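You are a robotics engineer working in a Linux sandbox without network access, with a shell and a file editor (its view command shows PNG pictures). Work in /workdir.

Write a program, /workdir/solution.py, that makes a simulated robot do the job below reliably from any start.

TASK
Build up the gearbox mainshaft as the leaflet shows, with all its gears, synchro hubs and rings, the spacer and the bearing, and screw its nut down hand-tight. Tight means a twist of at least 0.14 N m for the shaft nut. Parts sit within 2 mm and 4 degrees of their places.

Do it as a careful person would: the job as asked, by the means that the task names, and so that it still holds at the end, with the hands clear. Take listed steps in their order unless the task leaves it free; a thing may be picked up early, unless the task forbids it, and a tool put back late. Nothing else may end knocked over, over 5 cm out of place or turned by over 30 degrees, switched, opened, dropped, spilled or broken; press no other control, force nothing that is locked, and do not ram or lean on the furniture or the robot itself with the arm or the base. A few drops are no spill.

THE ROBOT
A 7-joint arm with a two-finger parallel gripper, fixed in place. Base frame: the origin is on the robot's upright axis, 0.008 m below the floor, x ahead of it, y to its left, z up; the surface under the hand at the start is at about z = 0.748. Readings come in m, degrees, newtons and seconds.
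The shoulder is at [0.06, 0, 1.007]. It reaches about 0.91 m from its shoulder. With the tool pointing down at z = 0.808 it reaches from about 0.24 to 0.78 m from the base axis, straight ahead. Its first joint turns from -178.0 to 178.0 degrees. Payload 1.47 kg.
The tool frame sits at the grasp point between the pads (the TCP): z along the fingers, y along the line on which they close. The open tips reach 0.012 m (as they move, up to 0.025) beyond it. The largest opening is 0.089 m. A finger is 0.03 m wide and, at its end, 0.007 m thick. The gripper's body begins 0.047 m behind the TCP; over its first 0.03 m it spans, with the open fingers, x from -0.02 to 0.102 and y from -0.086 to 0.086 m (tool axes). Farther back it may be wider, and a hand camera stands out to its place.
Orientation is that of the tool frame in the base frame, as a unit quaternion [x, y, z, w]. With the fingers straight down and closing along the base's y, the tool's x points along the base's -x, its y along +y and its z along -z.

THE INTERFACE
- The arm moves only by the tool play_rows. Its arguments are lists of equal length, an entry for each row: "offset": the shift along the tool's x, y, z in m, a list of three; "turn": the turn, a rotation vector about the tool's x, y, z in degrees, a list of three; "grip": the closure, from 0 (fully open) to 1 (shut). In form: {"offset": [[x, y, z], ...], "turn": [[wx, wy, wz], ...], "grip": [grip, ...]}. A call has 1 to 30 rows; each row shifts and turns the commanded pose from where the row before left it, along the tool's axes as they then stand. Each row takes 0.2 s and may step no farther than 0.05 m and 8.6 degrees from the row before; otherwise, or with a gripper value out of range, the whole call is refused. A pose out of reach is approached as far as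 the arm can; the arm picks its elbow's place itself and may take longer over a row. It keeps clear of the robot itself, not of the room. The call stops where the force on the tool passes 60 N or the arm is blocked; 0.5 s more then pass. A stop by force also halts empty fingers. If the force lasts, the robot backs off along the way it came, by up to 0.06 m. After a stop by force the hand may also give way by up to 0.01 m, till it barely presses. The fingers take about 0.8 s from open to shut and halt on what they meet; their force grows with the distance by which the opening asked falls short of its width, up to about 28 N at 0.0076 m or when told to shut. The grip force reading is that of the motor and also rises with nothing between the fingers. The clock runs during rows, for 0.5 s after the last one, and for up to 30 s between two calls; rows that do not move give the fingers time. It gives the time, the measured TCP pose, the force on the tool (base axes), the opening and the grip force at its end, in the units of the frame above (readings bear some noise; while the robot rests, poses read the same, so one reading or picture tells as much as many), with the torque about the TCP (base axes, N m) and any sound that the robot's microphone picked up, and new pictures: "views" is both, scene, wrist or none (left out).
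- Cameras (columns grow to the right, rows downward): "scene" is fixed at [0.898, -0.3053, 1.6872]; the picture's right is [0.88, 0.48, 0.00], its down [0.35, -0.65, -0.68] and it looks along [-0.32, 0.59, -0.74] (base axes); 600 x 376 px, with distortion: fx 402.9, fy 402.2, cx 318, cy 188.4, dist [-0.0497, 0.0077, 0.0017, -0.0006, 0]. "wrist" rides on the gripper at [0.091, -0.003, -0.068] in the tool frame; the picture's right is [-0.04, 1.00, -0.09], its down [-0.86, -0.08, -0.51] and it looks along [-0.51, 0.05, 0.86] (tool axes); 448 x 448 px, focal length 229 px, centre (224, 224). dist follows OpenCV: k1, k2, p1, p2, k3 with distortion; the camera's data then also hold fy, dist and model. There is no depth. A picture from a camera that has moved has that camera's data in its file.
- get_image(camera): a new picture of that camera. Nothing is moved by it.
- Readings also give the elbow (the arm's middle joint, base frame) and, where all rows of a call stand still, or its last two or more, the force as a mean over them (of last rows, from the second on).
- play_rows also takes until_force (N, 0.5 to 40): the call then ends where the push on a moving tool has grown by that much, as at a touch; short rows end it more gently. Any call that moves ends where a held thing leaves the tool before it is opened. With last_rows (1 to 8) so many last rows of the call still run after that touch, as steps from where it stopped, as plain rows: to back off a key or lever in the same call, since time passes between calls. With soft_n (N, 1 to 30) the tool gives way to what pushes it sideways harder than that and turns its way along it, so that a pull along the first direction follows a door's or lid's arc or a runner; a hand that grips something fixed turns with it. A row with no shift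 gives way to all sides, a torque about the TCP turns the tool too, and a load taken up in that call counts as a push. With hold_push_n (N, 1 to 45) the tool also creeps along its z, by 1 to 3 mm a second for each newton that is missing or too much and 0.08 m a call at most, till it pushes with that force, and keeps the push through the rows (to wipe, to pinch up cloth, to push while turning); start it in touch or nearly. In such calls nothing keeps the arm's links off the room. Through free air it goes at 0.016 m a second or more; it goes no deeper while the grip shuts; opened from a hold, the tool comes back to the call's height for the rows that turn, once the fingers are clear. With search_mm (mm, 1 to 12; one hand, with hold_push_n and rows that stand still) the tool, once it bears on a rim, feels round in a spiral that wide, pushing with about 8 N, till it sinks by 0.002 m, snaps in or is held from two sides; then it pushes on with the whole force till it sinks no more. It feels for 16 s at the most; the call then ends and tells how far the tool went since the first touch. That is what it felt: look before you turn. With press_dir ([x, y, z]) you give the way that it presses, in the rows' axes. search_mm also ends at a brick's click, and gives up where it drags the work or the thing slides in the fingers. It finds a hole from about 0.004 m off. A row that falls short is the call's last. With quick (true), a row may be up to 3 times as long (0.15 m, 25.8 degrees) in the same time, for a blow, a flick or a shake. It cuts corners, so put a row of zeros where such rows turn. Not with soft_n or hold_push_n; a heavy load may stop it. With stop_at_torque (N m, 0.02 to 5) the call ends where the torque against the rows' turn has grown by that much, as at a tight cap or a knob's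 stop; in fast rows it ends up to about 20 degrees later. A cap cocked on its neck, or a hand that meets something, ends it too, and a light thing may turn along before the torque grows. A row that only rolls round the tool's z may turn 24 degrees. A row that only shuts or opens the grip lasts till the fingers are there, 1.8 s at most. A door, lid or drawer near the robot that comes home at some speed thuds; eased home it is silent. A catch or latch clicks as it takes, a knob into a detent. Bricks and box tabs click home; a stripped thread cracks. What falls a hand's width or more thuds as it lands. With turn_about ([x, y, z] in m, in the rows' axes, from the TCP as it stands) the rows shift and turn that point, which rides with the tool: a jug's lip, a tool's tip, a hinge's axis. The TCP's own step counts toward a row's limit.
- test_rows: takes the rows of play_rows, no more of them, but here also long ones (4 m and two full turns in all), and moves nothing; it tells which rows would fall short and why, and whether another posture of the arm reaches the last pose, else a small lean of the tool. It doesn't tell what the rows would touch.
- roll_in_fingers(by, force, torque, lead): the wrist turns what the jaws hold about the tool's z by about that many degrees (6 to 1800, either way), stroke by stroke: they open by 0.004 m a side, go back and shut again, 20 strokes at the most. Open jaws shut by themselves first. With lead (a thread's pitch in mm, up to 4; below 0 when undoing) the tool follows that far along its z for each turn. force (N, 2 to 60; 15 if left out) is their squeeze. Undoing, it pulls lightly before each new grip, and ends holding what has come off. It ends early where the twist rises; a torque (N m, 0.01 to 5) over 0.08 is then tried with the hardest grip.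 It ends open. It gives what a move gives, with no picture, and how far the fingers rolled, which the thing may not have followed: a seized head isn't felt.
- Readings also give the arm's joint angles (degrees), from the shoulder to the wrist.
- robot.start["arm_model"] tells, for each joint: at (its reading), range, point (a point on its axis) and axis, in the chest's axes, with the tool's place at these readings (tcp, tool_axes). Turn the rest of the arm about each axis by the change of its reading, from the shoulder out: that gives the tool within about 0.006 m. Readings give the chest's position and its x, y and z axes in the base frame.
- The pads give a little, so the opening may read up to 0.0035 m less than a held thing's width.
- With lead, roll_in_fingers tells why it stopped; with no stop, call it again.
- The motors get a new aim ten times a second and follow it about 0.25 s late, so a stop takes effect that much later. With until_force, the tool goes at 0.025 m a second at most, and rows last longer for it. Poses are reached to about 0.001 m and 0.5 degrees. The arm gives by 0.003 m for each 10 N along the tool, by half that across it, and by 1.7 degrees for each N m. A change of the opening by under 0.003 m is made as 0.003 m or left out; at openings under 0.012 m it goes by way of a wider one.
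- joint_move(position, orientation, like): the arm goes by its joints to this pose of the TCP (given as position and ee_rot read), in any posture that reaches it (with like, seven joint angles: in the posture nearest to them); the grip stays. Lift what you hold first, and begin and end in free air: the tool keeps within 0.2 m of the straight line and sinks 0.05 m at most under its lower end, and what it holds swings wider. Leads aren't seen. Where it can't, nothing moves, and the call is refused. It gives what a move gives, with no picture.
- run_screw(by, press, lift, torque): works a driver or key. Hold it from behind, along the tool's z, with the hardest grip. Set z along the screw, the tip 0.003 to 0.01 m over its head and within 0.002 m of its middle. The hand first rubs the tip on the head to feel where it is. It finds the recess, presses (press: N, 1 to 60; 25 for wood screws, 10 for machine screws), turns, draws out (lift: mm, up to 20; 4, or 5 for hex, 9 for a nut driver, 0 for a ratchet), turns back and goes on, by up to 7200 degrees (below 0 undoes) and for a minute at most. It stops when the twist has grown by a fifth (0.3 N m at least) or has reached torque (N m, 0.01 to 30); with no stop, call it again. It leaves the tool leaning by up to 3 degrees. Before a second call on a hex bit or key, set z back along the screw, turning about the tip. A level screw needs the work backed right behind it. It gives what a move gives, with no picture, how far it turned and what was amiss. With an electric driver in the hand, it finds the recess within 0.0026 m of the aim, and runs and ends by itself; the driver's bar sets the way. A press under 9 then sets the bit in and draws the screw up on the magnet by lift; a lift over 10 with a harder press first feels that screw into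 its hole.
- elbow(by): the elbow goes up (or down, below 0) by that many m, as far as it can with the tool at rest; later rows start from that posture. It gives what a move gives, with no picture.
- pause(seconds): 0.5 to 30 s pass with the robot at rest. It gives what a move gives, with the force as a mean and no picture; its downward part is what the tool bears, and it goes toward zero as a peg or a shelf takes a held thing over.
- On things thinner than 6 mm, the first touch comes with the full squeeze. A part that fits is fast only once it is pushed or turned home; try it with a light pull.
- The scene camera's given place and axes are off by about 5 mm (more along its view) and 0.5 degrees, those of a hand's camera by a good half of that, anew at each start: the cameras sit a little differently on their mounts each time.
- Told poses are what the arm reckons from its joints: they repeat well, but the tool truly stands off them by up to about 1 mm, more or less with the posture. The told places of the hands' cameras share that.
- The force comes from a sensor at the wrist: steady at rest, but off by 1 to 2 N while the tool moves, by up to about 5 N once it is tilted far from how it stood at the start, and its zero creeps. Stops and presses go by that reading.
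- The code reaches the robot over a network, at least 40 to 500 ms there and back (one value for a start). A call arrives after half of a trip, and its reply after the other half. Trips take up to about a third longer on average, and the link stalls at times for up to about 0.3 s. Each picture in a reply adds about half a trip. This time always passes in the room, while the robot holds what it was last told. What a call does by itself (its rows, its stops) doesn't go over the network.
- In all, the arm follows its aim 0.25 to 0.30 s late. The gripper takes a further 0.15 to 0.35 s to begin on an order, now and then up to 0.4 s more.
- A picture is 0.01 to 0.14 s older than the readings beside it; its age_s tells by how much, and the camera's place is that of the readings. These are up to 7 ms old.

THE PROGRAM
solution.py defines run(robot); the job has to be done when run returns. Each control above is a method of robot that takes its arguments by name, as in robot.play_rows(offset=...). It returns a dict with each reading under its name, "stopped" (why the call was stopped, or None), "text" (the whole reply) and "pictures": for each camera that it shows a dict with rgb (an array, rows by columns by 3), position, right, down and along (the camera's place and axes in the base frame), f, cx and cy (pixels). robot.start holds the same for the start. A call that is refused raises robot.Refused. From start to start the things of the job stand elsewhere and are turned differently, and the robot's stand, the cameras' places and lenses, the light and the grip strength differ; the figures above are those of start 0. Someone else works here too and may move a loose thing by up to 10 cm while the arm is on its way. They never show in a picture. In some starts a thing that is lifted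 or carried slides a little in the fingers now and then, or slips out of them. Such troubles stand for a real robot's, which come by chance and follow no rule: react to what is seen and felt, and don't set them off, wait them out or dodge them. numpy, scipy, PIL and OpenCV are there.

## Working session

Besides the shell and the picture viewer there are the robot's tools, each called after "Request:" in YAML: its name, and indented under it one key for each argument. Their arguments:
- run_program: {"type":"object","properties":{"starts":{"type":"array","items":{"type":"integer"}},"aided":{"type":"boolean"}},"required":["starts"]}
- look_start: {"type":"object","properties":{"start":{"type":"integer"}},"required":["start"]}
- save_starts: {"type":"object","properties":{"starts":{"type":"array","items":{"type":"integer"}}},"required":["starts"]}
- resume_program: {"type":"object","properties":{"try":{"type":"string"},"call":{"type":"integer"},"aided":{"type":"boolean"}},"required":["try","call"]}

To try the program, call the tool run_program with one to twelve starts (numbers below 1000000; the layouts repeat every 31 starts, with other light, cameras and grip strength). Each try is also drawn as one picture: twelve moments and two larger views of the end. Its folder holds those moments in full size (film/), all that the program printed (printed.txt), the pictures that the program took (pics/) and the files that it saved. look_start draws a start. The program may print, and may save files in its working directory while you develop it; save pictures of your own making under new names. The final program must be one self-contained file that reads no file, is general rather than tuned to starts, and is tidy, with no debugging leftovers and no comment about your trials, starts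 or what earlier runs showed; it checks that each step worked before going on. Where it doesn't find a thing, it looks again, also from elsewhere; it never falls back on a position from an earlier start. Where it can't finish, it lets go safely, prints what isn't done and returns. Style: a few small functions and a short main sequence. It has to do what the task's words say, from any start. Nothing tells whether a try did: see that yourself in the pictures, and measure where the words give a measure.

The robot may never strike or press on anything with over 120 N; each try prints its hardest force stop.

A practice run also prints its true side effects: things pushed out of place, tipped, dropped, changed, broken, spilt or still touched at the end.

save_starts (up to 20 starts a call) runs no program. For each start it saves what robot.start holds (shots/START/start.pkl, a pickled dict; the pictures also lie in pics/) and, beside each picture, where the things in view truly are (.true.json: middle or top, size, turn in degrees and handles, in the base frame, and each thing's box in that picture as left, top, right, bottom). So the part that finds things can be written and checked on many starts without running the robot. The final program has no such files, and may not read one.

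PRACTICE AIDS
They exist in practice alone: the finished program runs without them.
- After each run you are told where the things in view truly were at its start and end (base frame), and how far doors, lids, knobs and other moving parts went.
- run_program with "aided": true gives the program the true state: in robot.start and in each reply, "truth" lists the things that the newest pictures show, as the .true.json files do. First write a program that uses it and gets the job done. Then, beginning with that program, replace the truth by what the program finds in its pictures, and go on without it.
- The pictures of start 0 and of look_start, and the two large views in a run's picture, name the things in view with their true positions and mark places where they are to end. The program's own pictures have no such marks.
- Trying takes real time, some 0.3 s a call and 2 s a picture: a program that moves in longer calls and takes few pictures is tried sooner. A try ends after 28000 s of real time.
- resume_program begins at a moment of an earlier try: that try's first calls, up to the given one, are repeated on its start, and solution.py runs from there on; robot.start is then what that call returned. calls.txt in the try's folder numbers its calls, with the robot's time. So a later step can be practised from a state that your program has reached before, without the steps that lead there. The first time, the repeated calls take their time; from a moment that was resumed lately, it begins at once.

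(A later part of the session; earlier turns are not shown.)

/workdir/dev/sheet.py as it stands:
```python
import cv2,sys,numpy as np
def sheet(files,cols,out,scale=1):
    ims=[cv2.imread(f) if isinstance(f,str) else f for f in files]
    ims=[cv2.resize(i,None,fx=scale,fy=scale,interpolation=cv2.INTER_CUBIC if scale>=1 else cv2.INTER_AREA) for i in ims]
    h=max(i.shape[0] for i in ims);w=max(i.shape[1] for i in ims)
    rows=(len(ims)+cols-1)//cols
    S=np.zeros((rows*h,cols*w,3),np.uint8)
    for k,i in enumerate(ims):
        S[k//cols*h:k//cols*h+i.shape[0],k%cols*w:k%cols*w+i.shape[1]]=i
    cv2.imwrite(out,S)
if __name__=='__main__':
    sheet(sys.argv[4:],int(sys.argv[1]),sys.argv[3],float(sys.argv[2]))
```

```bash
cd /workdir && cat src/d_see.py src/e_find.py
```

```text
# ---------------------------------------------------------------- pictures

def tones(picture):
    """Greenness, blueness and lightness of each pixel, as logarithms, so that light cancels out."""
    r, g, b = np.log(cv2.GaussianBlur(picture["rgb"].astype(np.float32), (0, 0), 0.7) + 5).transpose(2, 0, 1)
    return np.dstack([g - (r + b) / 2, b - r, (r + g + b) / 3])


def sample(picture, image, points):
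    """What an image of a picture's size holds at an array of points in the room."""
    local = (points - picture["position"]) @ np.array([picture["right"], picture["down"], picture["along"]]).T
    pixels = picture["f"] * local[..., :2] / np.maximum(local[..., 2:], 1e-3) + [picture["cx"], picture["cy"]]
    return cv2.remap(image, (pixels - 0.5).astype(np.float32), None, cv2.INTER_LINEAR)


def grid(middle, half, cell):
    """A level square of points."""
    steps = np.arange(-round(half / cell), round(half / cell) + 1) * cell
    x, y = np.meshgrid(steps, steps)
    return middle + np.dstack([x, y, 0 * x])


CELL = 2 * MM
TopView = namedtuple("TopView", "points tones seen mat blue")
Lump = namedtuple("Lump", "place width length turn")


def top_view(picture, middle, half):
    """A picture as a map of the bench, its colours taken against those of the green mat."""
    points = grid(middle, half, CELL)
    view = sample(picture, tones(picture), points)
    seen = sample(picture, np.ones(picture["rgb"].shape[:2], np.float32), points) > 0.99
    seen = ndimage.binary_erosion(seen & (apart(points, picture["position"]) < 0.42), iterations=4)
    smooth = cv2.GaussianBlur(view, (0, 0), 1.5)
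    colours = smooth[seen]
    green = np.median(colours[colours[:, 0] >= np.percentile(colours[:, 0], 80)], axis=0)
    mat = seen & (smooth[..., 0] > 0.8 * green[0] - 0.04) & (np.abs(smooth[..., 1] - green[1]) < 0.25)
    return TopView(points, view - green, seen, mat, seen & (smooth[..., 1] - green[1] > 0.2))


def ring_mean(mask, inner, outer):
    radius = apart(grid(0, outer, CELL), [0, 0])
    ring = (inner <= radius) & (radius <= outer)
    return cv2.filter2D(mask.astype(np.float32), -1, ring / ring.sum(), borderType=cv2.BORDER_CONSTANT)


def find_plate(view):
    """The likeliest place of the stand's blue plate: how sure it is (0 to 1), and its corners."""
    score = ring_mean(view.blue, 0.03, 0.06) * ring_mean(view.mat, 0.09, 0.12)
    middle = view.points.reshape(-1, 3)[score.argmax()]
    pieces, _ = ndimage.label(ndimage.binary_opening(view.blue, iterations=3))
    plate = view.points[np.isin(pieces, pieces[(apart(view.points, middle) < 0.05) & (pieces > 0)])]
    return (score.max(), cv2.boxPoints(cv2.minAreaRect(plate[:, :2].astype(np.float32)))) if len(plate) else (0, None)


def clutter(views, plate, known):
    """Where views agree that there is something other than mat, soft shadow, the plate or a known round thing."""
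    points, plain = views[0].points, ~np.any([view.seen for view in views], axis=0)
    on_plate = cv2.fillConvexPoly(np.zeros(plain.shape), np.int32((plate - points[0, 0, :2]) / CELL), 1)
    for view in views:
        light = view.tones[..., 2]
        lit = light > ndimage.grey_closing(ndimage.median_filter(light, 5), 55) - 0.6
        plain |= view.mat & (lit | (ndimage.morphological_gradient(light, 3) < 0.3))
        plain |= ndimage.binary_dilation(view.blue & ndimage.binary_dilation(on_plate, iterations=3), iterations=2)
    for place, radius in known:
        plain |= apart(points, place) < radius
    return ndimage.binary_opening(ndimage.binary_closing(~plain, iterations=2))


def find_lumps(points, mask):
    """The middle, width, length and crosswise direction of each piece of a mask."""
    for cells in ndimage.value_indices(ndimage.label(mask)[0], ignore_value=0).values():
        piece = points[cells]
        directions = np.linalg.eigh(np.cov(piece[:, :2].T))[1]
        low, high = np.percentile(piece[:, :2] @ directions, [0, 100], axis=0)
        yield Lump(np.r_[directions @ (low + high) / 2, piece[0, 2]], *(high - low),
                   np.degrees(np.arctan2(directions[1, 0], directions[0, 0])))


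def find_discs(points, mask, radius):
    """The discs of about a radius in a mask, also where they touch something else."""
    inside = ring_mean(mask, 0.6 * radius, 0.95 * radius)
    score = inside - ring_mean(mask, 1.05 * radius, 1.05 * radius + 0.008)
    peaks = (score == ndimage.maximum_filter(score, 21)) & (score > 0.5) & (inside > 0.7)
    return [Lump(place, 2 * radius, 2 * radius, 0) for place in points[peaks]]


def find_round_things(view):
    """Middles of the things on the mat whose edges run in circles."""
    slope = (cv2.Sobel(view.tones, -1, 1, 0) + 1j * cv2.Sobel(view.tones, -1, 0, 1)) / 8
    edges = view.seen * (slope ** 2).sum(2) / ((np.abs(slope) ** 2).sum(2) + 0.05 ** 2)
    spoke = grid(0, 0.045, CELL) @ [1, 1j, 0] + 1e-9
    score = 0
    for inner, outer in ((7, 19), (12, 24), (18, 32), (26, 44)):
        weight = ((inner * MM < np.abs(spoke)) & (np.abs(spoke) < outer * MM)) / np.abs(spoke)
        kernel = weight / weight.sum() * (spoke / np.abs(spoke)) ** 2
        score = np.maximum(score, cv2.filter2D(edges.real, -1, kernel.real) + cv2.filter2D(edges.imag, -1, kernel.imag))
    peaks = (score == ndimage.maximum_filter(score, 21)) & (score > 0.42) & (ring_mean(view.mat, 0.045, 0.06) > 0.3)
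    return list(view.points[peaks])


def unroll(picture, image, middle, radii):
    """An image along circles round a point: radii by angles by channels."""
    angles = np.linspace(0, 2 * np.pi, 180, endpoint=False)
    spokes = np.column_stack([np.cos(angles), np.sin(angles), 0 * angles])
    return sample(picture, image, middle + radii[:, None, None] * spokes)


def centre(picture, guess):
    """The point near a guess round which the circles in a picture are sharpest."""
    image, radii = tones(picture), np.arange(6, 34, 0.5) * MM

    def blur(shift):
        slope = np.diff(unroll(picture, image, guess + np.r_[shift, 0] * MM, radii), axis=0)
        return -(slope.mean(1) ** 2).sum()

    start = min(grid(0, 6, 1)[..., :2].reshape(-1, 2), key=blur)
    corners = start + np.array([[0, 0], [0.5, 0], [0, 0.5]])
    best = optimize.minimize(blur, start, method="Nelder-Mead", options={"initial_simplex": corners, "xatol": 0.02})
    return guess + np.r_[best.x, 0] * MM


def likeness(part, radii):
    """The tones that a part shows at some radii, with its shadow on the mat."""
    edges = list(part.bands)
    bands = np.array([TONES[name] for name in part.bands.values()] + [(0, 0, -0.4)])
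    fading = np.exp(-np.maximum(radii - edges[-1], 0) / 10)
    return ndimage.gaussian_filter1d(bands[np.searchsorted(edges, radii)] * fading[:, None], 2, axis=0)


def recognise(picture, place, unit):
    """The thing at a place, told by its bands. Its turn is the direction of a nut's corners."""
    radii = np.arange(2, 50, 0.5)
    circles = unroll(picture, tones(picture), place, radii * unit)

    def pattern(profile):
        weighted = (profile - profile.mean(0)) * [3, 1.7, 1]
        return weighted.ravel() / np.linalg.norm(weighted)

    seen = pattern(np.median(circles, axis=1))
    match = [max(seen @ pattern(likeness(part, radii * zoom)) for zoom in (0.96, 1, 1.04)) for part in PARTS]
    brass = -circles[np.abs(radii - 14) <= 1.5, :, 1].mean(0)
    turn = -np.angle(np.fft.fft(brass)[6], deg=True) / 6
    return Thing(place, PARTS[np.argmax(match)] if max(match) > 0.7 else None, turn)


# ---------------------------------------------------------------- finding things

def overview(arm, bench, heading, reach=0.5):
    """A picture of the bench from high up."""
    heading = min(heading, MAST - 5)
    place = SHOULDER + reach * level(heading) + (bench.z + TRAVEL + 0.015) * UP
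    travel(arm, bench, np.r_[place, heading, -20], [heading, 0, 0, 80, 0, 60, 0])
    if arm.width < OPEN:
        arm.jaws(OPEN)
    return arm.picture()


def view_under(picture, height):
    return top_view(picture, np.r_[picture["position"][:2], height], 0.36)


def find_stand(arm, bench):
    """Look along the bench, from where the hand is outward, until the stand is right below."""
    start = bearing(arm.position)
    for heading in sorted(range(-100, 101, 25), key=lambda heading: abs(heading - start)):
        sure, corners = find_plate(view_under(overview(arm, bench, heading), bench.z))
        if sure > 0.3:
            place = corners.mean(0)
            picture = overview(arm, bench, bearing(place), np.clip(apart(place, SHOULDER) - 0.06, 0.35, 0.58))
            sure, corners = find_plate(view_under(picture, bench.z))
            if sure > 0.35:
                bench.plate, bench.shaft = corners, np.r_[corners.mean(0), bench.z]
                return
    raise Trouble("the shaft's stand is not to be seen")


def behind_stack(bench, picture, place):
    """Whether the line of sight to a place on the bench passes through what stands on the shaft."""
    sight = np.linspace(place, picture["position"], 60)
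    return (apart(sight, bench.shaft)[sight[:, 2] < bench.on_shaft(SHAFT_HEIGHT)[2]] < 0.025).any()


def is_bare(view, place):
    """Whether a view shows plain mat at a place."""
    patch = apart(view.points, place) < 0.02
    return patch.any() and view.mat[patch].all() and view.tones[patch, 2].std() < 0.08


def note_things(bench, pictures, views):
    """Note the round things in some pictures that are not known yet, each from where it is seen best."""
    sights = [(apart(place, picture["position"]), np.r_[place[:2], bench.z]) for picture in pictures
              for place in find_round_things(view_under(picture, bench.z + 0.012))
              if not behind_stack(bench, picture, place)]
    bench.things = [thing for thing in bench.things if thing.part]
    for _, place in sorted(sights, key=lambda sight: sight[0]):
        if bench.room_at(place) > 0.028 and not any(is_bare(view, place) for view in views):
            bench.things.append(Thing(place, None, 0))


def note_mat(bench, views):
    """Note the mat's free places, and its far border where that is in sight."""
    points = views[0].points
    pieces, _ = ndimage.label(ndimage.binary_opening(np.any([view.mat for view in views], axis=0), iterations=3))
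    mat = points[np.isin(pieces, pieces[(apart(points, bench.shaft) < 0.12) & (pieces > 0)])]
    mat = mat[np.argsort(apart(mat, SHOULDER))]
    front, back = (row[np.unique(bearing(row.T) // 1.5, return_index=True)[1]] for row in (mat, mat[::-1]))
    outline = np.vstack([front, back[::-1]])[:, :2].astype(np.float32)
    bench.free = np.array([place for place in points[::20, ::20].reshape(-1, 3)
                           if cv2.pointPolygonTest(outline, tuple(place[:2]), True) > 0.07])
    seen = ndimage.binary_erosion(np.any([view.seen for view in views], axis=0), iterations=6)
    columns, rows = np.round((back - points[0, 0])[:, :2] / CELL).astype(int).T
    clear = [bench.room_at(place) > 0.05 and apart(place, bench.shaft) > 0.12 for place in back]
    bench.fence = back[seen[rows, columns] & clear]


def survey(arm, bench, reach=0.5):
    """Look over the whole bench. Gives the pictures."""
    pictures = [overview(arm, bench, bearing(bench.shaft) + aside, reach) for aside in (-48, -24, 0, 24, 48)]
    views = [top_view(picture, bench.on_shaft(0), 0.75) for picture in pictures]
    note_things(bench, pictures, views)
    note_mat(bench, views)
    return pictures


def squint_at(bench, heading):
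    error = bench.squint * np.exp(1j * np.radians(heading))
    return np.array([error.real, error.imag, 0])


def plan_look(arm, bench, place, asides=(0, 40, -40, 70, -70, 100, -100, 130, -130, 160, -160), looks=LOOKS):
    """A clear approach that puts the camera right over a place, or None."""
    for (height, lean), aside in product(looks, asides):
        pose = np.r_[place[:2], bench.z + height, bearing(place) + aside, lean]
        pose = shifted(pose, -axes(pose) @ arm.camera + squint_at(bench, pose[3]))
        approach = plan_approach(arm, bench, pose, OPEN)
        if approach and approach.room > 0.008:
            return approach
    return None


def close_view(arm, bench, approach):
    """The picture at an approach's end, and its top view."""
    come_down(arm, bench, approach, OPEN)
    arm.move(approach.route[2])
    picture = arm.picture()
    picture = dict(picture, position=picture["position"] - squint_at(bench, arm.pose[3]))
    return picture, top_view(picture, np.r_[picture["position"][:2], bench.z + 0.016], 0.15)


def look_closely(arm, bench, approach):
    """The thing under the camera at an approach's end, or None."""
    picture, view = close_view(arm, bench, approach)
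    place = min(find_round_things(view), key=lambda place: apart(place, picture["position"]), default=None)
    if place is None or apart(place, picture["position"]) > 0.045 or behind_stack(bench, picture, place):
        return None
    return recognise(picture, centre(picture, place), bench.unit)


def inspect(arm, bench, place, within):
    """Look at what lies near a place until the camera is over it within a distance, and note it."""
    for _ in range(3):
        approach = plan_look(arm, bench, place)
        if approach is None:
            return None
        thing = look_closely(arm, bench, approach)
        bench.forget(place)
        if thing is None:
            return None
        bench.forget(thing.place)
        if thing.part and thing.part.name not in bench.missing():
            thing = thing._replace(part=None)
        bench.things.append(thing)
        if apart(thing.place, place) < within:
            return thing
        place = thing.place
    return None


def measure_squint(arm, bench):
    """See one part with the hand turned two ways: the difference gives the camera's error."""
    for thing in sorted(bench.things, key=lambda thing: abs(apart(thing.place, SHOULDER) - 0.45)):
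        approaches = [plan_look(arm, bench, thing.place, side * np.array([90, 60, 120]), LOOKS[:1]) for side in (1, -1)]
        sights = [look_closely(arm, bench, approach) for approach in approaches if all(approaches)]
        if sights and all(sight and sight.part for sight in sights) and apart(sights[0].place, sights[1].place) < 0.02:
            turns = [np.exp(1j * np.radians(approach.route[2][3])) for approach in approaches]
            bench.squint = (sights[0].place - sights[1].place) @ [1, 1j, 0] / (turns[0] - turns[1])
            return
    raise Trouble("no part can be seen from two sides")


def take_stock(arm, bench, wanted=PARTS):
    """Find out what the unknown things are. While a wanted part is missing, look again from other places."""
    for reach in (None, 0.56, 0.42):
        if not any(part.name in bench.missing() for part in wanted):
            return
        if reach:
            survey(arm, bench, reach)
        for place in sorted((thing.place for thing in bench.things if not thing.part), key=bearing):
            with reporting("a close look"):
                inspect(arm, bench, place, 0.012)


def lumps_like(bench, views, part, within):
    """The lumps in some views whose length is that of a part, within a factor."""
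    known = [(bench.shaft, RED)] + [thing[:2] for thing in bench.things if thing.part]
    mask = clutter(views, bench.plate, [(place, (other.radius + 7) * bench.unit) for place, other in known])
    points, radius = views[0].points, part.radius * bench.unit
    lumps = [lump for lump in find_lumps(points, mask) if 1 / within < lump.length / (2.1 * radius) < within]
    return lumps + find_discs(points, mask, radius)


def look_at_stray(arm, bench, part, place):
    """What lies at a place, if it has a part's size: as a thing to be taken across its rim. Else None."""
    approach = plan_look(arm, bench, place, looks=LOOKS[3:])
    if approach is None:
        return None
    picture, view = close_view(arm, bench, approach)
    lump = next((lump for lump in lumps_like(bench, [view], part, 1.25) if apart(lump.place, place) < 0.04), None)
    log('  stray?', place, lump)
    if lump is None:
        return None
    height = 2 * part.radius if lump.width < (part.height + 20) * bench.unit else part.height
    lying = part._replace(height=height, hold=2 * part.radius, hold_at=max(height / 2 - 15, 3), lean=40)
    return Thing(lump.place if on_rim(lying) else centre(picture, lump.place), lying, lump.turn)


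def find_stray(arm, bench, part):
    """Look for a part that has landed upside down, aslant or on its rim. Gives it as it lies, or None."""
    views = [top_view(picture, bench.on_shaft(0.7 * part.radius), 0.75) for picture in survey(arm, bench)]
    places = [lump.place for lump in lumps_like(bench, views, part, 2.2)]
    for place in places + [thing.place for thing in bench.things if not thing.part]:
        stray = look_at_stray(arm, bench, part, place)
        if stray := stray and look_at_stray(arm, bench, part, stray.place):
            return stray
    return None


def locate(arm, bench, part):
    """Where exactly a part lies now, the right way up; or None."""
    for _ in range(3):
        take_stock(arm, bench, [part])
        places = [thing.place for thing in bench.things if thing.part is part]
        if not places:
            break
        thing = inspect(arm, bench, places[-1], 0.003)
        if thing and thing.part is part:
            return thing
    return None


def feel_bench(arm, bench):
    """Touch the bench on a free place near the stand."""
    for place in bench.free_places(near=bench.shaft):
        for aside in (110, -110):
            pose = corners_at(place + 0.02 * UP, bearing(place) + aside, CARRY_LEAN, 0.05)
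            approach = plan_approach(arm, bench, shifted(pose, -0.02 * UP), 0.05)
            if approach and approach.room > 0.02:
                come_down(arm, bench, approach, 0.05)
                if not arm.feel(-0.09 * UP):
                    raise Trouble("the bench is not to be felt")
                bench.z = arm.corner_height()
                return
    raise Trouble("there is no free place on the bench")


def astride(bench, height, side, width, lean=CARRY_LEAN):
    """The leaning pose, on the left (1) or right (-1), with the fingers' corners astride the shaft."""
    return corners_at(bench.on_shaft(height), bearing(bench.shaft) + 120 * side, lean, width)


def lean_over_shaft(arm, bench, side, width):
    pose = astride(bench, SHAFT_HEIGHT + 40, side, width)
    high = np.r_[pose[:2], bench.z + TRAVEL, pose[3:]]
    travel(arm, bench, high, [bearing(pose) + 15 * side, 0, 0, 100, -45 * side, 65, -95 * side])
    arm.jaws(width)
    arm.settle(pose)


def stand_over_shaft(arm, bench, width):
    outward = bearing(bench.shaft)
    travel(arm, bench, np.r_[bench.shaft[:2], bench.z + TRAVEL - 0.04, outward, 0], [outward, 20, 0, 60, 0, 100, 0])
    arm.jaws(width)


def feel_axis(arm, bench, side):
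    """Touch the shaft with either finger. Gives the direction, and the axis's place along it."""
    lean_over_shaft(arm, bench, side, 0.06)
    across, sides = axes(arm.pose)[:, 1], []
    arm.move(shifted(arm.pose, -0.003 * level(arm.pose[3])))
    if arm.feel(-78 * bench.unit * UP, step=0.005):
        raise Trouble("the fingers do not pass the shaft")
    start = arm.pose
    for sign in (1, -1):
        if not arm.feel(0.04 * sign * across):
            raise Trouble("the shaft is not to be felt")
        sides.append(arm.position @ across)
        arm.move(start)
    bench.shaft = bench.shaft + (np.mean(sides) - bench.shaft @ across) * across
    return across[:2], np.mean(sides)


def feel_shaft(arm, bench):
    """Feel the shaft's height, which gives the scale of all parts, and its axis."""
    stand_over_shaft(arm, bench, 0)
    if not arm.feel(-0.1 * UP, step=0.004):
        raise Trouble("the shaft's tip is not to be felt")
    bench.unit = (arm.corner_height() - bench.z) / SHAFT_HEIGHT
    directions, places = zip(*[feel_axis(arm, bench, side) for side in (1, -1)])
    bench.shaft = np.r_[np.linalg.solve(directions, places), bench.z]
    bench.plate = bench.plate - bench.plate.mean(0) + bench.shaft[:2]
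```

```bash
cd /workdir && cat src/f_fit.py src/g_main.py; cat dev/final.sh dev/mk.sh dev/sab.sh dev/lastsab.sh dev/t_sab.py dev/t_log.py
```

```text
# ---------------------------------------------------------------- taking and carrying parts

def finger_level(arm, bench):
    """The height of the fingers' corners, in mm of the drawing."""
    return (arm.corner_height() - bench.z) / bench.unit


def holding(arm):
    """Whether the jaws, once at rest, are shut on something."""
    if arm.width == 0:
        arm.jaws(0)
    return arm.width == 0 and arm.opening > 0.008


def holds_well(arm, bench, part):
    return -0.0045 < arm.opening - part.hold * bench.unit < (0.005 if part is NUT else 0.0025)


def on_rim(part):
    return part.height > part.radius


def plan_grip(arm, bench, thing, leans, raised=0):
    """The best approach for taking a thing with the hand leaning in one of these ways, or None."""
    part, outward, approaches = thing.part, bearing(thing.place), []
    width, point = part.hold * bench.unit + SPARE, np.r_[thing.place[:2], bench.on_shaft(part.hold_at + raised)[2]]
    for lean in leans:
        step = 180 if on_rim(part) else 60 if part is NUT and lean == 0 else 15
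        asides = (thing.turn - outward) % step + np.arange(-180, 180, step)
        approaches += [plan_approach(arm, bench, corners_at(point, outward + aside, lean, width), width, but=point)
                       for aside in asides[np.abs(asides) < 170]]
    return max(filter(None, approaches), key=comfort, default=None)


def grip(arm, bench, part, point):
    """Shut the jaws on a part, so that their corners end on either side of a point."""
    arm.settle(corners_at(point, *arm.pose[3:], part.hold * bench.unit))
    arm.jaws(0)
    log('  width %.1f' % (arm.opening / bench.unit))
    if arm.opening < 0.8 * part.hold * bench.unit:
        arm.jaws(part.hold * bench.unit + SPARE)
        raise Trouble("the jaws missed it")


def pick(arm, bench, thing, approach):
    """Take a thing and lift it over the others. Gives how far over its underside it is held."""
    part = thing.part
    come_down(arm, bench, approach, part.hold * bench.unit + SPARE)
    arm.settle(approach.route[1])
    arm.feel(-(LIFT + 0.0015) * UP)
    held_at = max(finger_level(arm, bench) + 0.5, part.hold_at)
    log('pick', part.name, 'r %.2f aside %.0f lean %.0f room %.0f corner %.1f' % (apart(thing.place, SHOULDER), arm.pose[3] - bearing(thing.place), arm.pose[4], approach.room / MM, held_at - part.hold_at), arm.reply['stopped'] is not None)
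    grip(arm, bench, part, np.r_[thing.place[:2], bench.z + held_at * bench.unit])
    bench.forget(thing.place)
    arm.move(approach.route[1], step=0.015)
    return held_at


def set_down(arm, bench, part):
    """Put the held part on a free place where it is easy to take."""
    for place in bench.free_places(near=arm.pose):
        heading = arm.pose[3] + bearing(place) - bearing(arm.pose)
        low = corners_at(place + part.hold_at * bench.unit * UP, heading, arm.pose[4], arm.opening)
        if (plan_approach(arm, bench, low, arm.opening + SPARE)
                and plan_grip(arm, bench, Thing(place, part, heading), [part.lean])):
            log('  set down at', place)
            carry(arm, bench, shifted(low, LIFT * UP), part)
            arm.feel(-(LIFT + 0.02) * UP)
            arm.jaws(arm.opening + SPARE)
            bench.things.append(Thing(place, None, 0))
            return
    raise Trouble("there is no free place for it")


def turn_over(arm, bench, part):
    """Tip the held part from its rim onto a face, or from one face past its rim, and let it sink onto the mat."""
    lean = arm.pose[4] - (90 if on_rim(part) else 115)
    for aside, place in product((55, -55, 75, -75, 35, -35), bench.free_places(near=arm.pose)):
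        low = np.r_[place + 0.03 * UP, bearing(place) + aside, lean]
        approach, back = plan_approach(arm, bench, low, OPEN), -0.07 * level(low[3])
        if approach and rehearse(arm, approach.last_joints, [low, shifted(low, back)], OPEN, bench.obstacles())[1] > 0:
            log('  turn over at', place, aside, approach.last_joints)
            come_down(arm, bench, approach, 0)
            arm.feel(-(LIFT + 0.02) * UP)
            arm.jaws(OPEN)
            arm.move(shifted(arm.pose, back + 0.005 * UP), step=0.005)
            bench.things.append(Thing(place + back / 3, None, 0))
            return
    raise Trouble("there is no room for turning it over")


def move_aside(arm, bench, thing):
    """Take an awkwardly placed thing whichever way the hand can, and put it on a free place."""
    for raised in (0, 10, 20, 30):
        approach = plan_grip(arm, bench, thing, (-10, -25, -40, 10, 25, 40), raised)
        if approach:
            pick(arm, bench, thing, approach)
            return set_down(arm, bench, thing.part)
    raise Trouble("the hand cannot get at it")


def clear_pockets(arm, bench):
    """Move the parts that the growing stack would shut in."""
    later = copy(bench)
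    later.things, later.to_do = [], STACK[-1:]
    for thing in list(bench.things):
        if thing.part and not any(plan_grip(arm, later, thing, [lean]) for lean in (thing.part.lean, -10, -25, -40)):
            with reporting(thing.part.name):
                log('POCKET', thing.part.name)
                seen = inspect(arm, bench, thing.place, 0.003)
                if seen and seen.part is thing.part:
                    move_aside(arm, bench, seen)
            let_go(arm, bench, thing.part)


def right_stray(arm, bench, stray):
    """Turn a stray part over; or, if the hand can't take it so where it lies, move it aside."""
    approach = plan_grip(arm, bench, stray, [stray.part.lean])
    if approach:
        pick(arm, bench, stray, approach)
        turn_over(arm, bench, stray.part)
    else:
        move_aside(arm, bench, stray)


def make_ready(arm, bench, part):
    """See to it that a part lies flat where the leaning hand can take it. Gives it, and the approach."""
    misses = 0
    for _ in range(TRIES):
        if thing := locate(arm, bench, part):
            if approach := plan_grip(arm, bench, thing, [part.lean]):
                return thing, approach
            move_aside(arm, bench, thing)
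        elif stray := find_stray(arm, bench, part):
            right_stray(arm, bench, stray)
        elif (misses := misses + 1) < 3:
            bench.things = []
        else:
            break
    raise Lost(f"the {part.name} is not to be found lying where the hand can take it")


def fetch(arm, bench, part):
    """Bring a part over the shaft's tip. Gives how far over its underside it is held."""
    thing, approach = make_ready(arm, bench, part)
    held_at = pick(arm, bench, thing, approach)
    if held_at > part.hold_at + 3.5 or not holds_well(arm, bench, part):
        raise Trouble("it does not sit right in the fingers")
    over = astride(bench, SHAFT_HEIGHT + held_at + 15, 0 if part is NUT else arm.side(), arm.opening, part.lean)
    carry(arm, bench, over, part)
    arm.settle(over)
    log.held(arm, bench, part, held_at)
    return held_at


# ---------------------------------------------------------------- building up the shaft

def slide_down(arm, bench, part, goal):
    """Lead the held part down until the fingers are at a level; shift it at edges, turn it at splines."""
    turn, shift, last = -6 * arm.side(), 0, np.inf
    for count in range(20):
        arm.feel((goal - 5 - finger_level(arm, bench)) * bench.unit * UP, force=min(7 + count, 11))
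        height, heading = finger_level(arm, bench), arm.pose[3]
        log('  stop %.1f heading %.1f shift %d w %.1f' % (height - goal, heading, shift, arm.opening / bench.unit), np.array(arm.reply['contact_force']))
        if height < goal + 2.5 or not holds_well(arm, bench, part) or shift == -5:
            return
        if part in (BLACK, SILVER) and height < goal + 25:
            if height > last + 0.5:
                turn = -np.sign(turn) * max(0.6 * abs(turn), 1.5)
            heading += turn
        elif height > last - 5 or count == 0:
            shift = -shift if shift > 0 else 1 - shift
        last = height
        point = bench.on_shaft(height + 3) + shift * MM * level(heading)
        arm.move(shifted(arm.pose, 0.003 * UP), corners_at(point, heading, arm.pose[4], arm.opening))


def let_go(arm, bench, part):
    """Open the jaws if the part is on the shaft; if it isn't, put it back on the bench."""
    if not around_shaft(arm, bench, part) and holding(arm):
        arm.move(shifted(arm.pose, 0.02 * UP))
        set_down(arm, bench, part)
    else:
        arm.jaws(part.hold * bench.unit + SPARE)


def around_shaft(arm, bench, part):
    return apart(arm.position, bench.shaft) < 0.015 and finger_level(arm, bench) < SHAFT_HEIGHT + part.hold_at - 3


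def feel_part(arm, bench, part, seat):
    """Let go, and touch the top of the stack. Gives the height of the part's underside, if that is the part."""
    let_go(arm, bench, part)
    width = (38 if part in (RED, RING) else 32) * bench.unit
    if around_shaft(arm, bench, part):
        height = finger_level(arm, bench) - part.hold_at + part.height + 10
        arm.move(astride(bench, height, arm.side(), width, arm.pose[4]))
        arm.jaws(width)
    else:
        lean_over_shaft(arm, bench, 1, width)
    arm.feel((seat + part.height - 8 - finger_level(arm, bench)) * bench.unit * UP, force=6)
    return finger_level(arm, bench) - part.height


def regrip(arm, bench, part, height):
    """Take hold of a part that hangs on the shaft. Gives how far over its underside it is held."""
    arm.move(shifted(arm.pose, 0.003 * UP))
    arm.jaws(part.hold * bench.unit + SPARE)
    grip(arm, bench, part, bench.on_shaft(height + part.hold_at + 1))
    return part.hold_at + 1


def fit(arm, bench, part, seat, short_by=0.0):
    """Put a part on the shaft, and feel that it is down on its seat, or no more than so much short of it."""
    for count in range(TRIES):
        with reporting(part.name):
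            height = feel_part(arm, bench, part, seat) if count else 0
            if count: log('  top off by %.1f' % (height - seat))
            if -1.4 < height - seat < short_by + 1.4:
                return
            held_at = regrip(arm, bench, part, height) if height > seat else fetch(arm, bench, part)
            slide_down(arm, bench, part, seat + short_by + held_at)
    raise Trouble(f"the {part.name} did not get to its seat")


def press_bearing(arm, bench, seat):
    """Push the bearing home by its inner race with the hand upright; harder if it doesn't go."""
    stand_over_shaft(arm, bench, 24 * bench.unit)
    arm.feel(-0.11 * UP)
    start = shifted(arm.pose, 0.003 * UP)
    for force in (40, None, None):
        arm.feel(-0.044 * UP, force, step=0.0015)
        height = finger_level(arm, bench) - BEARING.height
        log('  pressed %.1f' % (height - seat), arm.opening, arm.reply['contact_force'])
        arm.move(start)
        arm.feel(-0.03 * UP)
        log('  felt %.1f' % (finger_level(arm, bench) - BEARING.height - seat), arm.opening)
        if abs(finger_level(arm, bench) - BEARING.height - seat) < 1.2:
            return
    raise Trouble("the bearing does not go home")


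def turn_nut(arm, bench):
    """Turn the nut, which the jaws stand round, until it stops. Gives whether the twist stopped it."""
    for _ in range(7):
        why = arm.call(arm.robot.roll_in_fingers, by=720, force=20, torque=TIGHT, lead=PITCH)
        arm.adopt()
        arm.width = arm.opening
        log('  rolled', arm.reply['fingers rolled'], '%.1f' % finger_level(arm, bench), why)
        if why:
            return "torque" in why
    return False


def feel_nut(arm, bench):
    """Let go, and touch the top of the stack. Gives the height of the nut's underside, if that is the nut."""
    let_go(arm, bench, NUT)
    stand_over_shaft(arm, bench, 21 * bench.unit)
    arm.feel(-0.11 * UP)
    return finger_level(arm, bench) - NUT.height


def screw_nut(arm, bench, seat):
    """Set the nut on the thread and tighten it, and feel that it is all the way down."""
    tight = False
    for count in range(TRIES):
        with reporting(NUT.name):
            height = feel_nut(arm, bench) if count else 0
            if count: log('  top off by %.1f' % (height - seat))
            if tight and abs(height - seat) < 1:
                return
            if height > seat - 2:
                regrip(arm, bench, NUT, height)
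            else:
                slide_down(arm, bench, NUT, SHAFT_HEIGHT - 6 + fetch(arm, bench, NUT))
            tight = around_shaft(arm, bench, NUT) and turn_nut(arm, bench)
    raise Trouble("the nut did not get tight on its seat")


# ---------------------------------------------------------------- the job

def withdraw(arm, bench):
    """Lower whatever is still held until it rests, let go, and take the hand clear."""
    with reporting("taking the hand clear"):
        if holding(arm):
            arm.feel(-TRAVEL * UP)
            arm.jaws(arm.opening + SPARE)
        rise(arm, bench)


def insist(step, arm, bench, *arguments):
    """Do a step, up to three times if it meets trouble."""
    for _ in range(2):
        with reporting(step.__name__):
            return step(arm, bench, *arguments)
        withdraw(arm, bench)
    return step(arm, bench, *arguments)


def build(arm, bench):
    for step in (find_stand, survey, feel_bench, feel_shaft, measure_squint, *[take_stock, clear_pockets] * 2):
        insist(step, arm, bench)
    for part, seat in STACK:
        if part is NUT:
            screw_nut(arm, bench, seat)
        elif part is BEARING:
            fit(arm, bench, part, seat, PRESS_FIT)
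            insist(press_bearing, arm, bench, seat)
        else:
            fit(arm, bench, part, seat)
        bench.to_do.pop(0)


def run(robot):
    arm, bench = Arm(robot), Bench()
    try:
        build(arm, bench)
    except (Trouble, Lost) as trouble:
        print(f"Giving up: {trouble}")
    withdraw(arm, bench)
    left = ", ".join(part.name for part, _ in bench.to_do)
    print(f"Not done: {left}." if left else "The mainshaft is built up and its nut is tight.")
cat src/*.py | grep -vE "^\s*(if count: )?log[(.]" > solution.py && python3 dev/lint.py
cat src/*.py dev/t_log.py dev/t_one.py > solution.py && python3 dev/lint.py
cat src/*.py dev/t_log.py dev/t_one.py dev/t_sab.py > solution.py && python3 dev/lint.py
for r in "$@"; do echo "== $r"; n=$(grep -n SABOTAGE runs/$r/log.txt | tail -1 | cut -d: -f1); tail -n +$n runs/$r/log.txt | grep -vE '!! .*: x$|top off' | sed 's/  */ /g; s/; the commanded.*one//; s/Lump(place=array(//; s/\([0-9]\.[0-9][0-9][0-9]\)[0-9]*/\1/g' | cut -c1-130 | head -${N:-9}; done
fetch0,carry0,S=fetch,plan_carry,dict(done=set(),armed=False,rng=None)
def plan_carry(arm,bench,goal,load):
    r=carry0(arm,bench,goal,load)
    if r and apart(goal,bench.shaft)<.02 and len(bench.to_do) not in S['done']:
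        S['done'].add(len(bench.to_do));S['rng']=rng=S['rng'] or np.random.default_rng(int(bench.z*1e7))
        rows=between([arm.pose,*r],.04,7.5)
        ok=[i for i,p in enumerate(rows) if p[2]>bench.z+.19 and apart(p,bench.shaft)>.02]
        k=rng.choice(ok)
        why=arm.play(rows[:k-2])
        if not why:
            arm.width=min(arm.opening+.008,OPEN);arm.play(rows[k-2:k+1]);arm.robot.pause(seconds=2)
            log('SABOTAGE',bench.to_do[0][0].name,'h %.2f d %.2f'%(arm.pose[2]-bench.z,apart(arm.pose,bench.shaft)),arm.pose[:2])
        arm.adopt();raise Trouble('x')
    return r
def print(*a):
    log('!!',*a)
    if str(*a)[:3] in('Giv','The'): builtins.print('[%d]'%CALLS[0],str(*a)[:75],len(S['done']))
import builtins,pickle,time
LOG=open('log.txt','w');CALLS=[0]
def log(*a): builtins.print('[%d]'%CALLS[0],*[np.array(x) if isinstance(x,list) else x for x in a],file=LOG,flush=True)
def print(*a): log('!!',*a);builtins.print('[%d]'%CALLS[0],str(*a)[:75])
def _held(arm,bench,part,held_at):
    return
    arm.picture();T=[t for t in arm.reply['truth'] if t['centre'][2]>bench.z+.2 and t['size'][2]<.1]
    for t in arm.reply['truth']:
        if t['size'][2]>.1 and t['name'] not in CALLS: CALLS.append(t['name']);log('BOARD',t)
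    t=max(T,key=lambda t:t['centre'][2],default=None)
    if t:
        d=np.array(t['centre'])-bench.on_shaft(finger_level(arm,bench)-held_at+part.height/2)
        log('  HELD along %.1f across %.1f up %.1f tilt %s'%(d@level(arm.pose[3])/MM,d@level(arm.pose[3]-90)/MM,d[2]/MM,t['tilt']))
log.held=_held
class Counting:
    def __init__(s,r): s.r=r;s.start=r.start;s.Refused=r.Refused
    def __getattr__(s,n):
        def f(**k):
            try: r=getattr(s.r,n)(**k)
            except s.Refused as e: log('REFUSED',n,e);raise
            CALLS[0]+=1
            if r['stopped'] and 'as much as was asked' not in r['stopped']: log('STOP',r['stopped'][:110],np.array(r['position']))
            for l in r['text'].split('\n'):
                if 'out of reach' in l: log('SHORT',l[45:],np.array(r['position']),r['joint angles'])
            for key in r:
                if 'sound' in key or 'heard' in key: log('SOUND',r[key])
            return r
        return f
```

```bash
cd /workdir && cat dev/t_one.py; ls runs | tail -30; N=40 sh dev/lastsab.sh 035_start37; echo; N=25 sh dev/lastsab.sh 035_start36
```

```text
run0=run;Bench0=Bench;B=Bench0();Bench=lambda:B
def run(robot):
    np.set_printoptions(precision=3,suppress=True,linewidth=200)
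    try: run0(Counting(robot))
    finally:
        log(B.z,B.unit,B.shaft,B.squint)
        pickle.dump(B.__dict__|{"start":robot.start,"to_do":len(B.to_do),"things":[(t.place,t.part and t.part.name,t.turn) for t in B.things]},open('bench.pkl','wb'))
032_start160
032_start163
032_start164
032_start166
032_start171
032_start172
032_start173
032_start174
032_start175
033_start23
033_start24
033_start25
033_start26
033_start27
033_start28
033_start29
033_start30
033_start31
033_start33
034_start25
035_start32
035_start34
035_start35
035_start36
035_start37
035_start38
035_start41
035_start43
035_start44
035_start45
== 035_start37
[720] SABOTAGE yellow gear h 0.28 d 0.08 [0.466 0.289]
[799] stray? [0.01 0.84 0.76] None
[804] stray? [0.521 0.461 0.76 ] [0.525, 0.463, 0.75 ]), width=np.float64(0.073), length=np.float64(0.073), turn=0)
[809] stray? [0.526 0.463 0.75 ] [0.526, 0.462, 0.75 ]), width=np.float64(0.073), length=np.float64(0.073), turn=0)
[816] pick yellow gear r 0.66 aside -30 lean 10 room 7 corner 46.7 True
[818] width 0.0
[819] !! yellow gear: the jaws missed it
[912] stray? [0.009 0.839 0.76 ] None
[917] stray? [0.523 0.461 0.76 ] [0.525, 0.462, 0.75 ]), width=np.float64(0.073), length=np.float64(0.073), turn=0)
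[922] stray? [0.526 0.464 0.75 ] [0.524, 0.463, 0.75 ]), width=np.float64(0.073), length=np.float64(0.073), turn=0)
[927] pick yellow gear r 0.66 aside -105 lean 25 room 1 corner 27.6 False
[929] width 51.2
[930] !! yellow gear: the jaws missed it
[1014] stray? [0.009 0.839 0.76 ] None
[1019] stray? [0.523 0.461 0.76 ] [0.525, 0.463, 0.75 ]), width=np.float64(0.073), length=np.float64(0.073), turn=0)
[1024] stray? [0.526 0.464 0.75 ] [0.526, 0.462, 0.75 ]), width=np.float64(0.073), length=np.float64(0.073), turn=0)
[1030] pick yellow gear r 0.66 aside -90 lean 25 room 3 corner 28.3 False
[1034] width 43.5
[1035] !! yellow gear: the jaws missed it
[1128] stray? [0.009 0.84 0.76 ] None
[1133] stray? [0.523 0.461 0.76 ] [0.526, 0.462, 0.75 ]), width=np.float64(0.073), length=np.float64(0.073), turn=0)
[1138] stray? [0.526 0.463 0.75 ] [0.526, 0.463, 0.75 ]), width=np.float64(0.073), length=np.float64(0.073), turn=0)
[1144] pick yellow gear r 0.66 aside -90 lean 25 room 4 corner 28.1 False
[1148] width 43.5
[1149] !! yellow gear: the jaws missed it
[1241] stray? [0.01 0.84 0.76] None
[1246] stray? [0.523 0.461 0.76 ] [0.525, 0.463, 0.75 ]), width=np.float64(0.073), length=np.float64(0.073), turn=0)
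[1251] stray? [0.526 0.463 0.75 ] [0.526, 0.461, 0.75 ]), width=np.float64(0.073), length=np.float64(0.073), turn=0)
[1251] !! yellow gear: the hand cannot get at it
[1350] stray? [0.009 0.839 0.76 ] None
[1355] stray? [0.523 0.461 0.76 ] [0.526, 0.463, 0.75 ]), width=np.float64(0.073), length=np.float64(0.073), turn=0)
[1360] stray? [0.526 0.464 0.75 ] [0.526, 0.462, 0.75 ]), width=np.float64(0.073), length=np.float64(0.073), turn=0)
[1366] pick yellow gear r 0.66 aside -75 lean 40 room 4 corner 65.7 True
[1369] width 0.0
[1370] !! yellow gear: the jaws missed it
[1459] stray? [0.009 0.839 0.76 ] None
[1464] stray? [0.521 0.461 0.76 ] [0.525, 0.462, 0.75 ]), width=np.float64(0.073), length=np.float64(0.073), turn=0)
[1469] stray? [0.526 0.463 0.75 ] [0.526, 0.463, 0.75 ]), width=np.float64(0.073), length=np.float64(0.073), turn=0)
[1476] pick yellow gear r 0.66 aside -105 lean 25 room 3 corner 28.2 False
[1480] width 42.7

== 035_start36
[323] SABOTAGE black hub h 0.28 d 0.16 [0.417 0.589]
[354] !! black hub: the hand cannot get at it
[374] pick black hub r 0.80 aside 53 lean -40 room 2 corner 29.7 False
[378] width 0.0
[379] !! black hub: the jaws missed it
[394] !! black hub: the hand cannot get at it
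[409] !! black hub: the hand cannot get at it
[422] !! black hub: the hand cannot get at it
[437] !! black hub: the hand cannot get at it
[450] !! black hub: the hand cannot get at it
[450] !! Giving up: the black hub did not get to its seat
[451] !! Not done: black hub, synchro ring, yellow gear, spacer collar, green gear, synchro ring, silver hub, synchro ring, blue g
[451] 0.748 0.001 [0.327 0.459 0.749] (0.002-0.003j)
```

```bash
cd /workdir && N=14 sh dev/lastsab.sh 035_start32 035_start43; grep -c SHORT runs/035_*/log.txt; cat runs/035_*/log.txt | grep '!!' | sed 's/^\[[0-9]*\] //; s/^!! [a-z_ ]*: //' | cut -c1-70 | sort | uniq -c | sort -rn
```

```text
== 035_start32
[987] SABOTAGE ball bearing h 0.27 d 0.05 [0.457 0.305]
[1034] stray? [0.523 0.131 0.76 ] None
[1074] stray? [0.522 0.132 0.76 ] None
[1079] stray? [0.532 0.14 0.744] None
[1129] stray? [0.523 0.131 0.76 ] None
[1129] !! Giving up: the ball bearing is not to be found lying where the hand can take it
[1130] !! Not done: ball bearing, shaft nut.
[1130] 0.744 0.000 [0.437 0.353 0.744] (0.005-0.000j)
== 035_start43
[703] SABOTAGE spacer collar h 0.28 d 0.03 [0.42 0.237]
[766] stray? [0.37 0.287 0.759] [0.371, 0.284, 0.762]), width=np.float64(0.017), length=np.float64(0.035), turn=np.float64(-76.847
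[771] stray? [0.371 0.284 0.762] [0.371, 0.286, 0.762]), width=np.float64(0.014), length=np.float64(0.035), turn=np.float64(-80.40
[776] pick spacer collar r 0.42 aside 57 lean 40 room 10 corner 28.8 False
[779] width 0.0
[780] !! spacer collar: the jaws missed it
[852] stray? [0.375 0.29 0.759] [0.375, 0.288, 0.762]), width=np.float64(0.013), length=np.float64(0.038), turn=np.float64(-79.000
[857] stray? [0.375 0.288 0.762] [0.375, 0.288, 0.762]), width=np.float64(0.013), length=np.float64(0.038), turn=np.float64(-76.15
[864] pick spacer collar r 0.43 aside 61 lean 40 room 10 corner 28.9 False
[866] width 0.0
[867] !! spacer collar: the jaws missed it
[919] stray? [0.366 0.289 0.759] None
[924] stray? [0.455 0.666 0.746] None
[1014] stray? [0.366 0.289 0.759] None
runs/035_start32/log.txt:0
runs/035_start34/log.txt:0
runs/035_start35/log.txt:0
runs/035_start36/log.txt:0
runs/035_start37/log.txt:0
runs/035_start38/log.txt:0
runs/035_start41/log.txt:0
runs/035_start43/log.txt:0
runs/035_start44/log.txt:0
runs/035_start45/log.txt:0
     99 x
     10 the jaws missed it
      7 the hand cannot get at it
      4 !! The mainshaft is built up and its nut is tight.
      3 stopped in row 4: the held thing left the tool; the commanded pose is 
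      3 it does not sit right in the fingers
      2 something holds the hand back
      2 !! Not done: ball bearing, shaft nut.
      2 !! Giving up: the ball bearing is not to be found lying where the hand
      1 stopped in row 19: the held thing left the tool; the commanded pose is
      1 !! Not done: yellow gear, spacer collar, green gear, synchro ring, sil
      1 !! Not done: synchro ring, blue gear, ball bearing, shaft nut.
      1 !! Not done: spacer collar, green gear, synchro ring, silver hub, sync
      1 !! Not done: black hub, synchro ring, yellow gear, spacer collar, gree
      1 !! Giving up: the yellow gear did not get to its seat
      1 !! Giving up: the synchro ring is not to be found lying where the hand
      1 !! Giving up: the spacer collar is not to be found lying where the han
      1 !! Giving up: the black hub did not get to its seat
```

```bash
cd /workdir && cat dev/pics_at.py; python3 dev/pics_at.py 035_start37 0.525 0.463 035_start36 0.472 0.688 035_start32 0.52 0.132 035_start43 0.366 0.289
```

```text
import glob,json,sys,numpy as np
sys.path.insert(0,'dev')
from sheet import sheet
import cv2
# usage: run x y [run x y ...] : close looks over that place
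out=[]
A=sys.argv[1:]
for run,x,y in zip(A[::3],A[1::3],A[2::3]):
    F=sorted(glob.glob(f'runs/{run}/pics/*wrist.png'),key=lambda f:int(f.split('/')[-1].split('_')[0]));k=[]
    for f in F:
        p=json.load(open(f[:-3]+'json'))['position']
        if np.hypot(p[0]-float(x),p[1]-float(y))<.07:
            im=cv2.imread(f);cv2.putText(im,run+' '+f.split('/')[-1][:4],(4,24),0,.8,(255,255,255),2);k.append(im)
    out+=[k[i] for i in np.unique(np.linspace(0,len(k)-1,6).astype(int))]
sheet(out,6,'dev/s2.png',.5)
```

View /workdir/dev/s2.png

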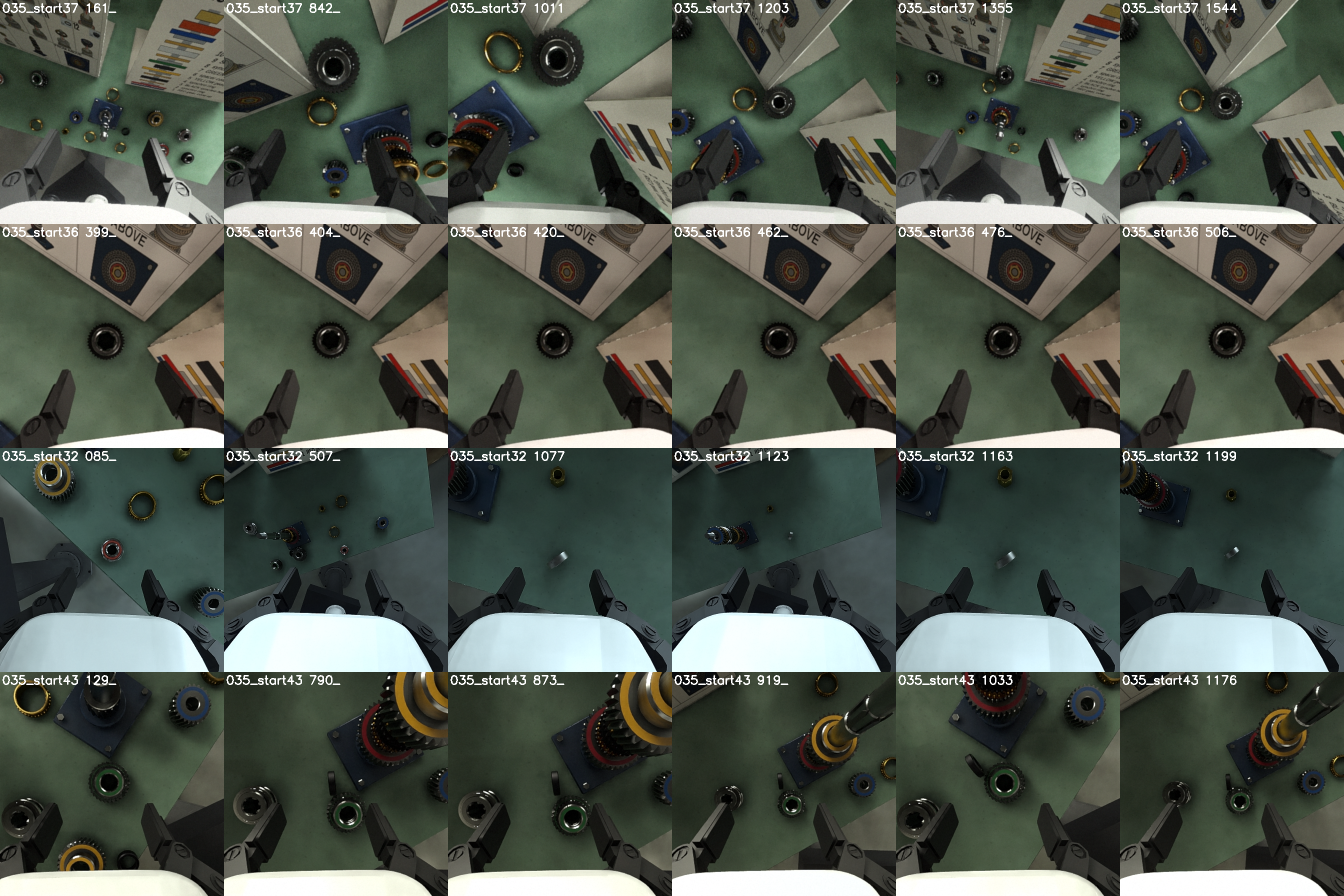

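```bash
cd /workdir && cat dev/sub.py dev/d0.py dev/geo.py | head -70; ls runs/035_start32/pics | grep png | sort -n | tail -40 | tr '\n' ' '
```

```text
def sub(f,*pairs):
    s=open(f).read()
    for a,b in pairs:
        if isinstance(a,tuple):
            i=s.index(a[0]);j=s.index(a[1],i) if a[1] else len(s);s=s[:i]+b+s[j:]
        else:
            assert s.count(a)==1,(f,a,s.count(a));s=s.replace(a,b)
    open(f,'w').write(s)
import sys,glob,pickle,json;sys.path.insert(0,'dev')
import numpy as np,cv2
from sheet import sheet
from v1 import truth
np.set_printoptions(precision=4,suppress=True,linewidth=200)
exec(''.join(open(f).read() for f in sorted(glob.glob('src/*.py'))))
def datas():
    for f in sorted(glob.glob('runs/01[23]_start*/data.pkl')):
        s=int(f.split('start')[1].split('/')[0]);yield s,pickle.load(open(f,'rb'))
def looks():
    out=[]
    for s,d in datas():
        T=truth(s)
        for l in d['looks']:
            t=min(T,key=lambda t:apart(t['centre'],l[1]))
            name=t['name'] if apart(t['centre'],l[1])<.012 else 'none'
            out.append(dict(s=s,pic=l[0],place=l[1],z=l[2],unit=l[3],heading=l[4],name=name,t=t))
    return out
def restore(run):
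    b=pickle.load(open(f'runs/{run}/bench.pkl','rb'))
    class R: start=b.pop('start')
    arm=Arm(R);bench=Bench();bench.__dict__.update(b);bench.to_do=STACK[-max(1,b['to_do']):]
    bench.things=[Thing(p,next((q for q in PARTS if q.name==n),None),t) for p,n,t in b['things']]
    return arm,bench
def benches():
    import os
    key={'red':0,'yel':1,'gre':2,'blu':3,'bla':4,'sil':5,'syn':6,'spa':7,'bal':8,'sha':9}
    if not os.path.exists('dev/benches.pkl'):
        out=[]
        for s,d in datas():
            b=Bench();b.__dict__.update(d['bench']);vs=[top_view(p,b.on_shaft(0),.75) for p in d['pics']];b.things=[]
            note_things(b,d['pics'],vs);note_mat(b,vs)
            b.plate=max((find_plate(view_under(p,b.z)) for p in d['pics']),key=lambda x:x[0])[1];b.plate=b.plate-b.plate.mean(0)+b.shaft[:2]
            b.things=[];b.to_do=[];out.append((s,b.__dict__))
        pickle.dump(out,open('dev/benches.pkl','wb'))
    for s,d in pickle.load(open('dev/benches.pkl','rb')):
        class R: start=pickle.load(open(f'shots/{s}/start.pkl','rb'))
        b=Bench();b.__dict__.update(d);b.to_do=list(STACK)
        for t in truth(s): b.forget(t['centre']);b.things.append(Thing(np.array(t['centre']),PARTS[key[t['name'][:3]]],t['yaw']))
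        yield s,Arm(R),b
import numpy as np,cv2,json,pickle
def load(png):
    c=json.load(open(png[:-4]+'.json'))
    for k in ('position','right','down','along'): c[k]=np.array(c[k],float)
    c['rgb']=cv2.imread(png)[:,:,::-1].copy()
    return c
def K(c): return np.array([[c['f'],0,c['cx']],[0,c.get('fy',c['f']),c['cy']],[0,0,1.]])
def Rc(c): return np.array([c['right'],c['down'],c['along']])
def ray(c,uv):
    uv=np.array(uv,float).reshape(-1,1,2)
    n=cv2.undistortPoints(uv,K(c),np.array(c.get('dist',np.zeros(5)),float)).reshape(-1,2)
    d=np.c_[n,np.ones(len(n))]@Rc(c)
    return d/np.linalg.norm(d,axis=1)[:,None]
def onplane(c,uv,z):
    d=ray(c,uv);return c['position']+d*((z-c['position'][2])/d[:,2])[:,None]
def proj(c,P):
    q=(np.array(P,float).reshape(-1,3)-c['position'])@Rc(c).T
    uv,_=cv2.projectPoints(q,np.zeros(3),np.zeros(3),K(c),np.array(c.get('dist',np.zeros(5)),float))
    return uv.reshape(-1,2)
def tri(obs):
    A=np.zeros((3,3));b=np.zeros(3)
    for c,uv in obs:
1096_wrist.png 1098_wrist.png 1102_wrist.png 1105_wrist.png 1107_wrist.png 1110_wrist.png 1112_wrist.png 1114_wrist.png 1118_wrist.png 1121_wrist.png 1123_wrist.png 1125_wrist.png 1127_wrist.png 1129_wrist.png 1131_wrist.png 1133_wrist.png 1135_wrist.png 1137_wrist.png 1139_wrist.png 1143_wrist.png 1148_wrist.png 1151_wrist.png 1153_wrist.png 1155_wrist.png 1157_wrist.png 1159_wrist.png 1163_wrist.png 1168_wrist.png 1172_wrist.png 1174_wrist.png 1176_wrist.png 1178_wrist.png 1180_wrist.png 1184_wrist.png 1187_wrist.png 1189_wrist.png 1191_wrist.png 1193_wrist.png 1195_wrist.png 1199_wrist.png 
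```

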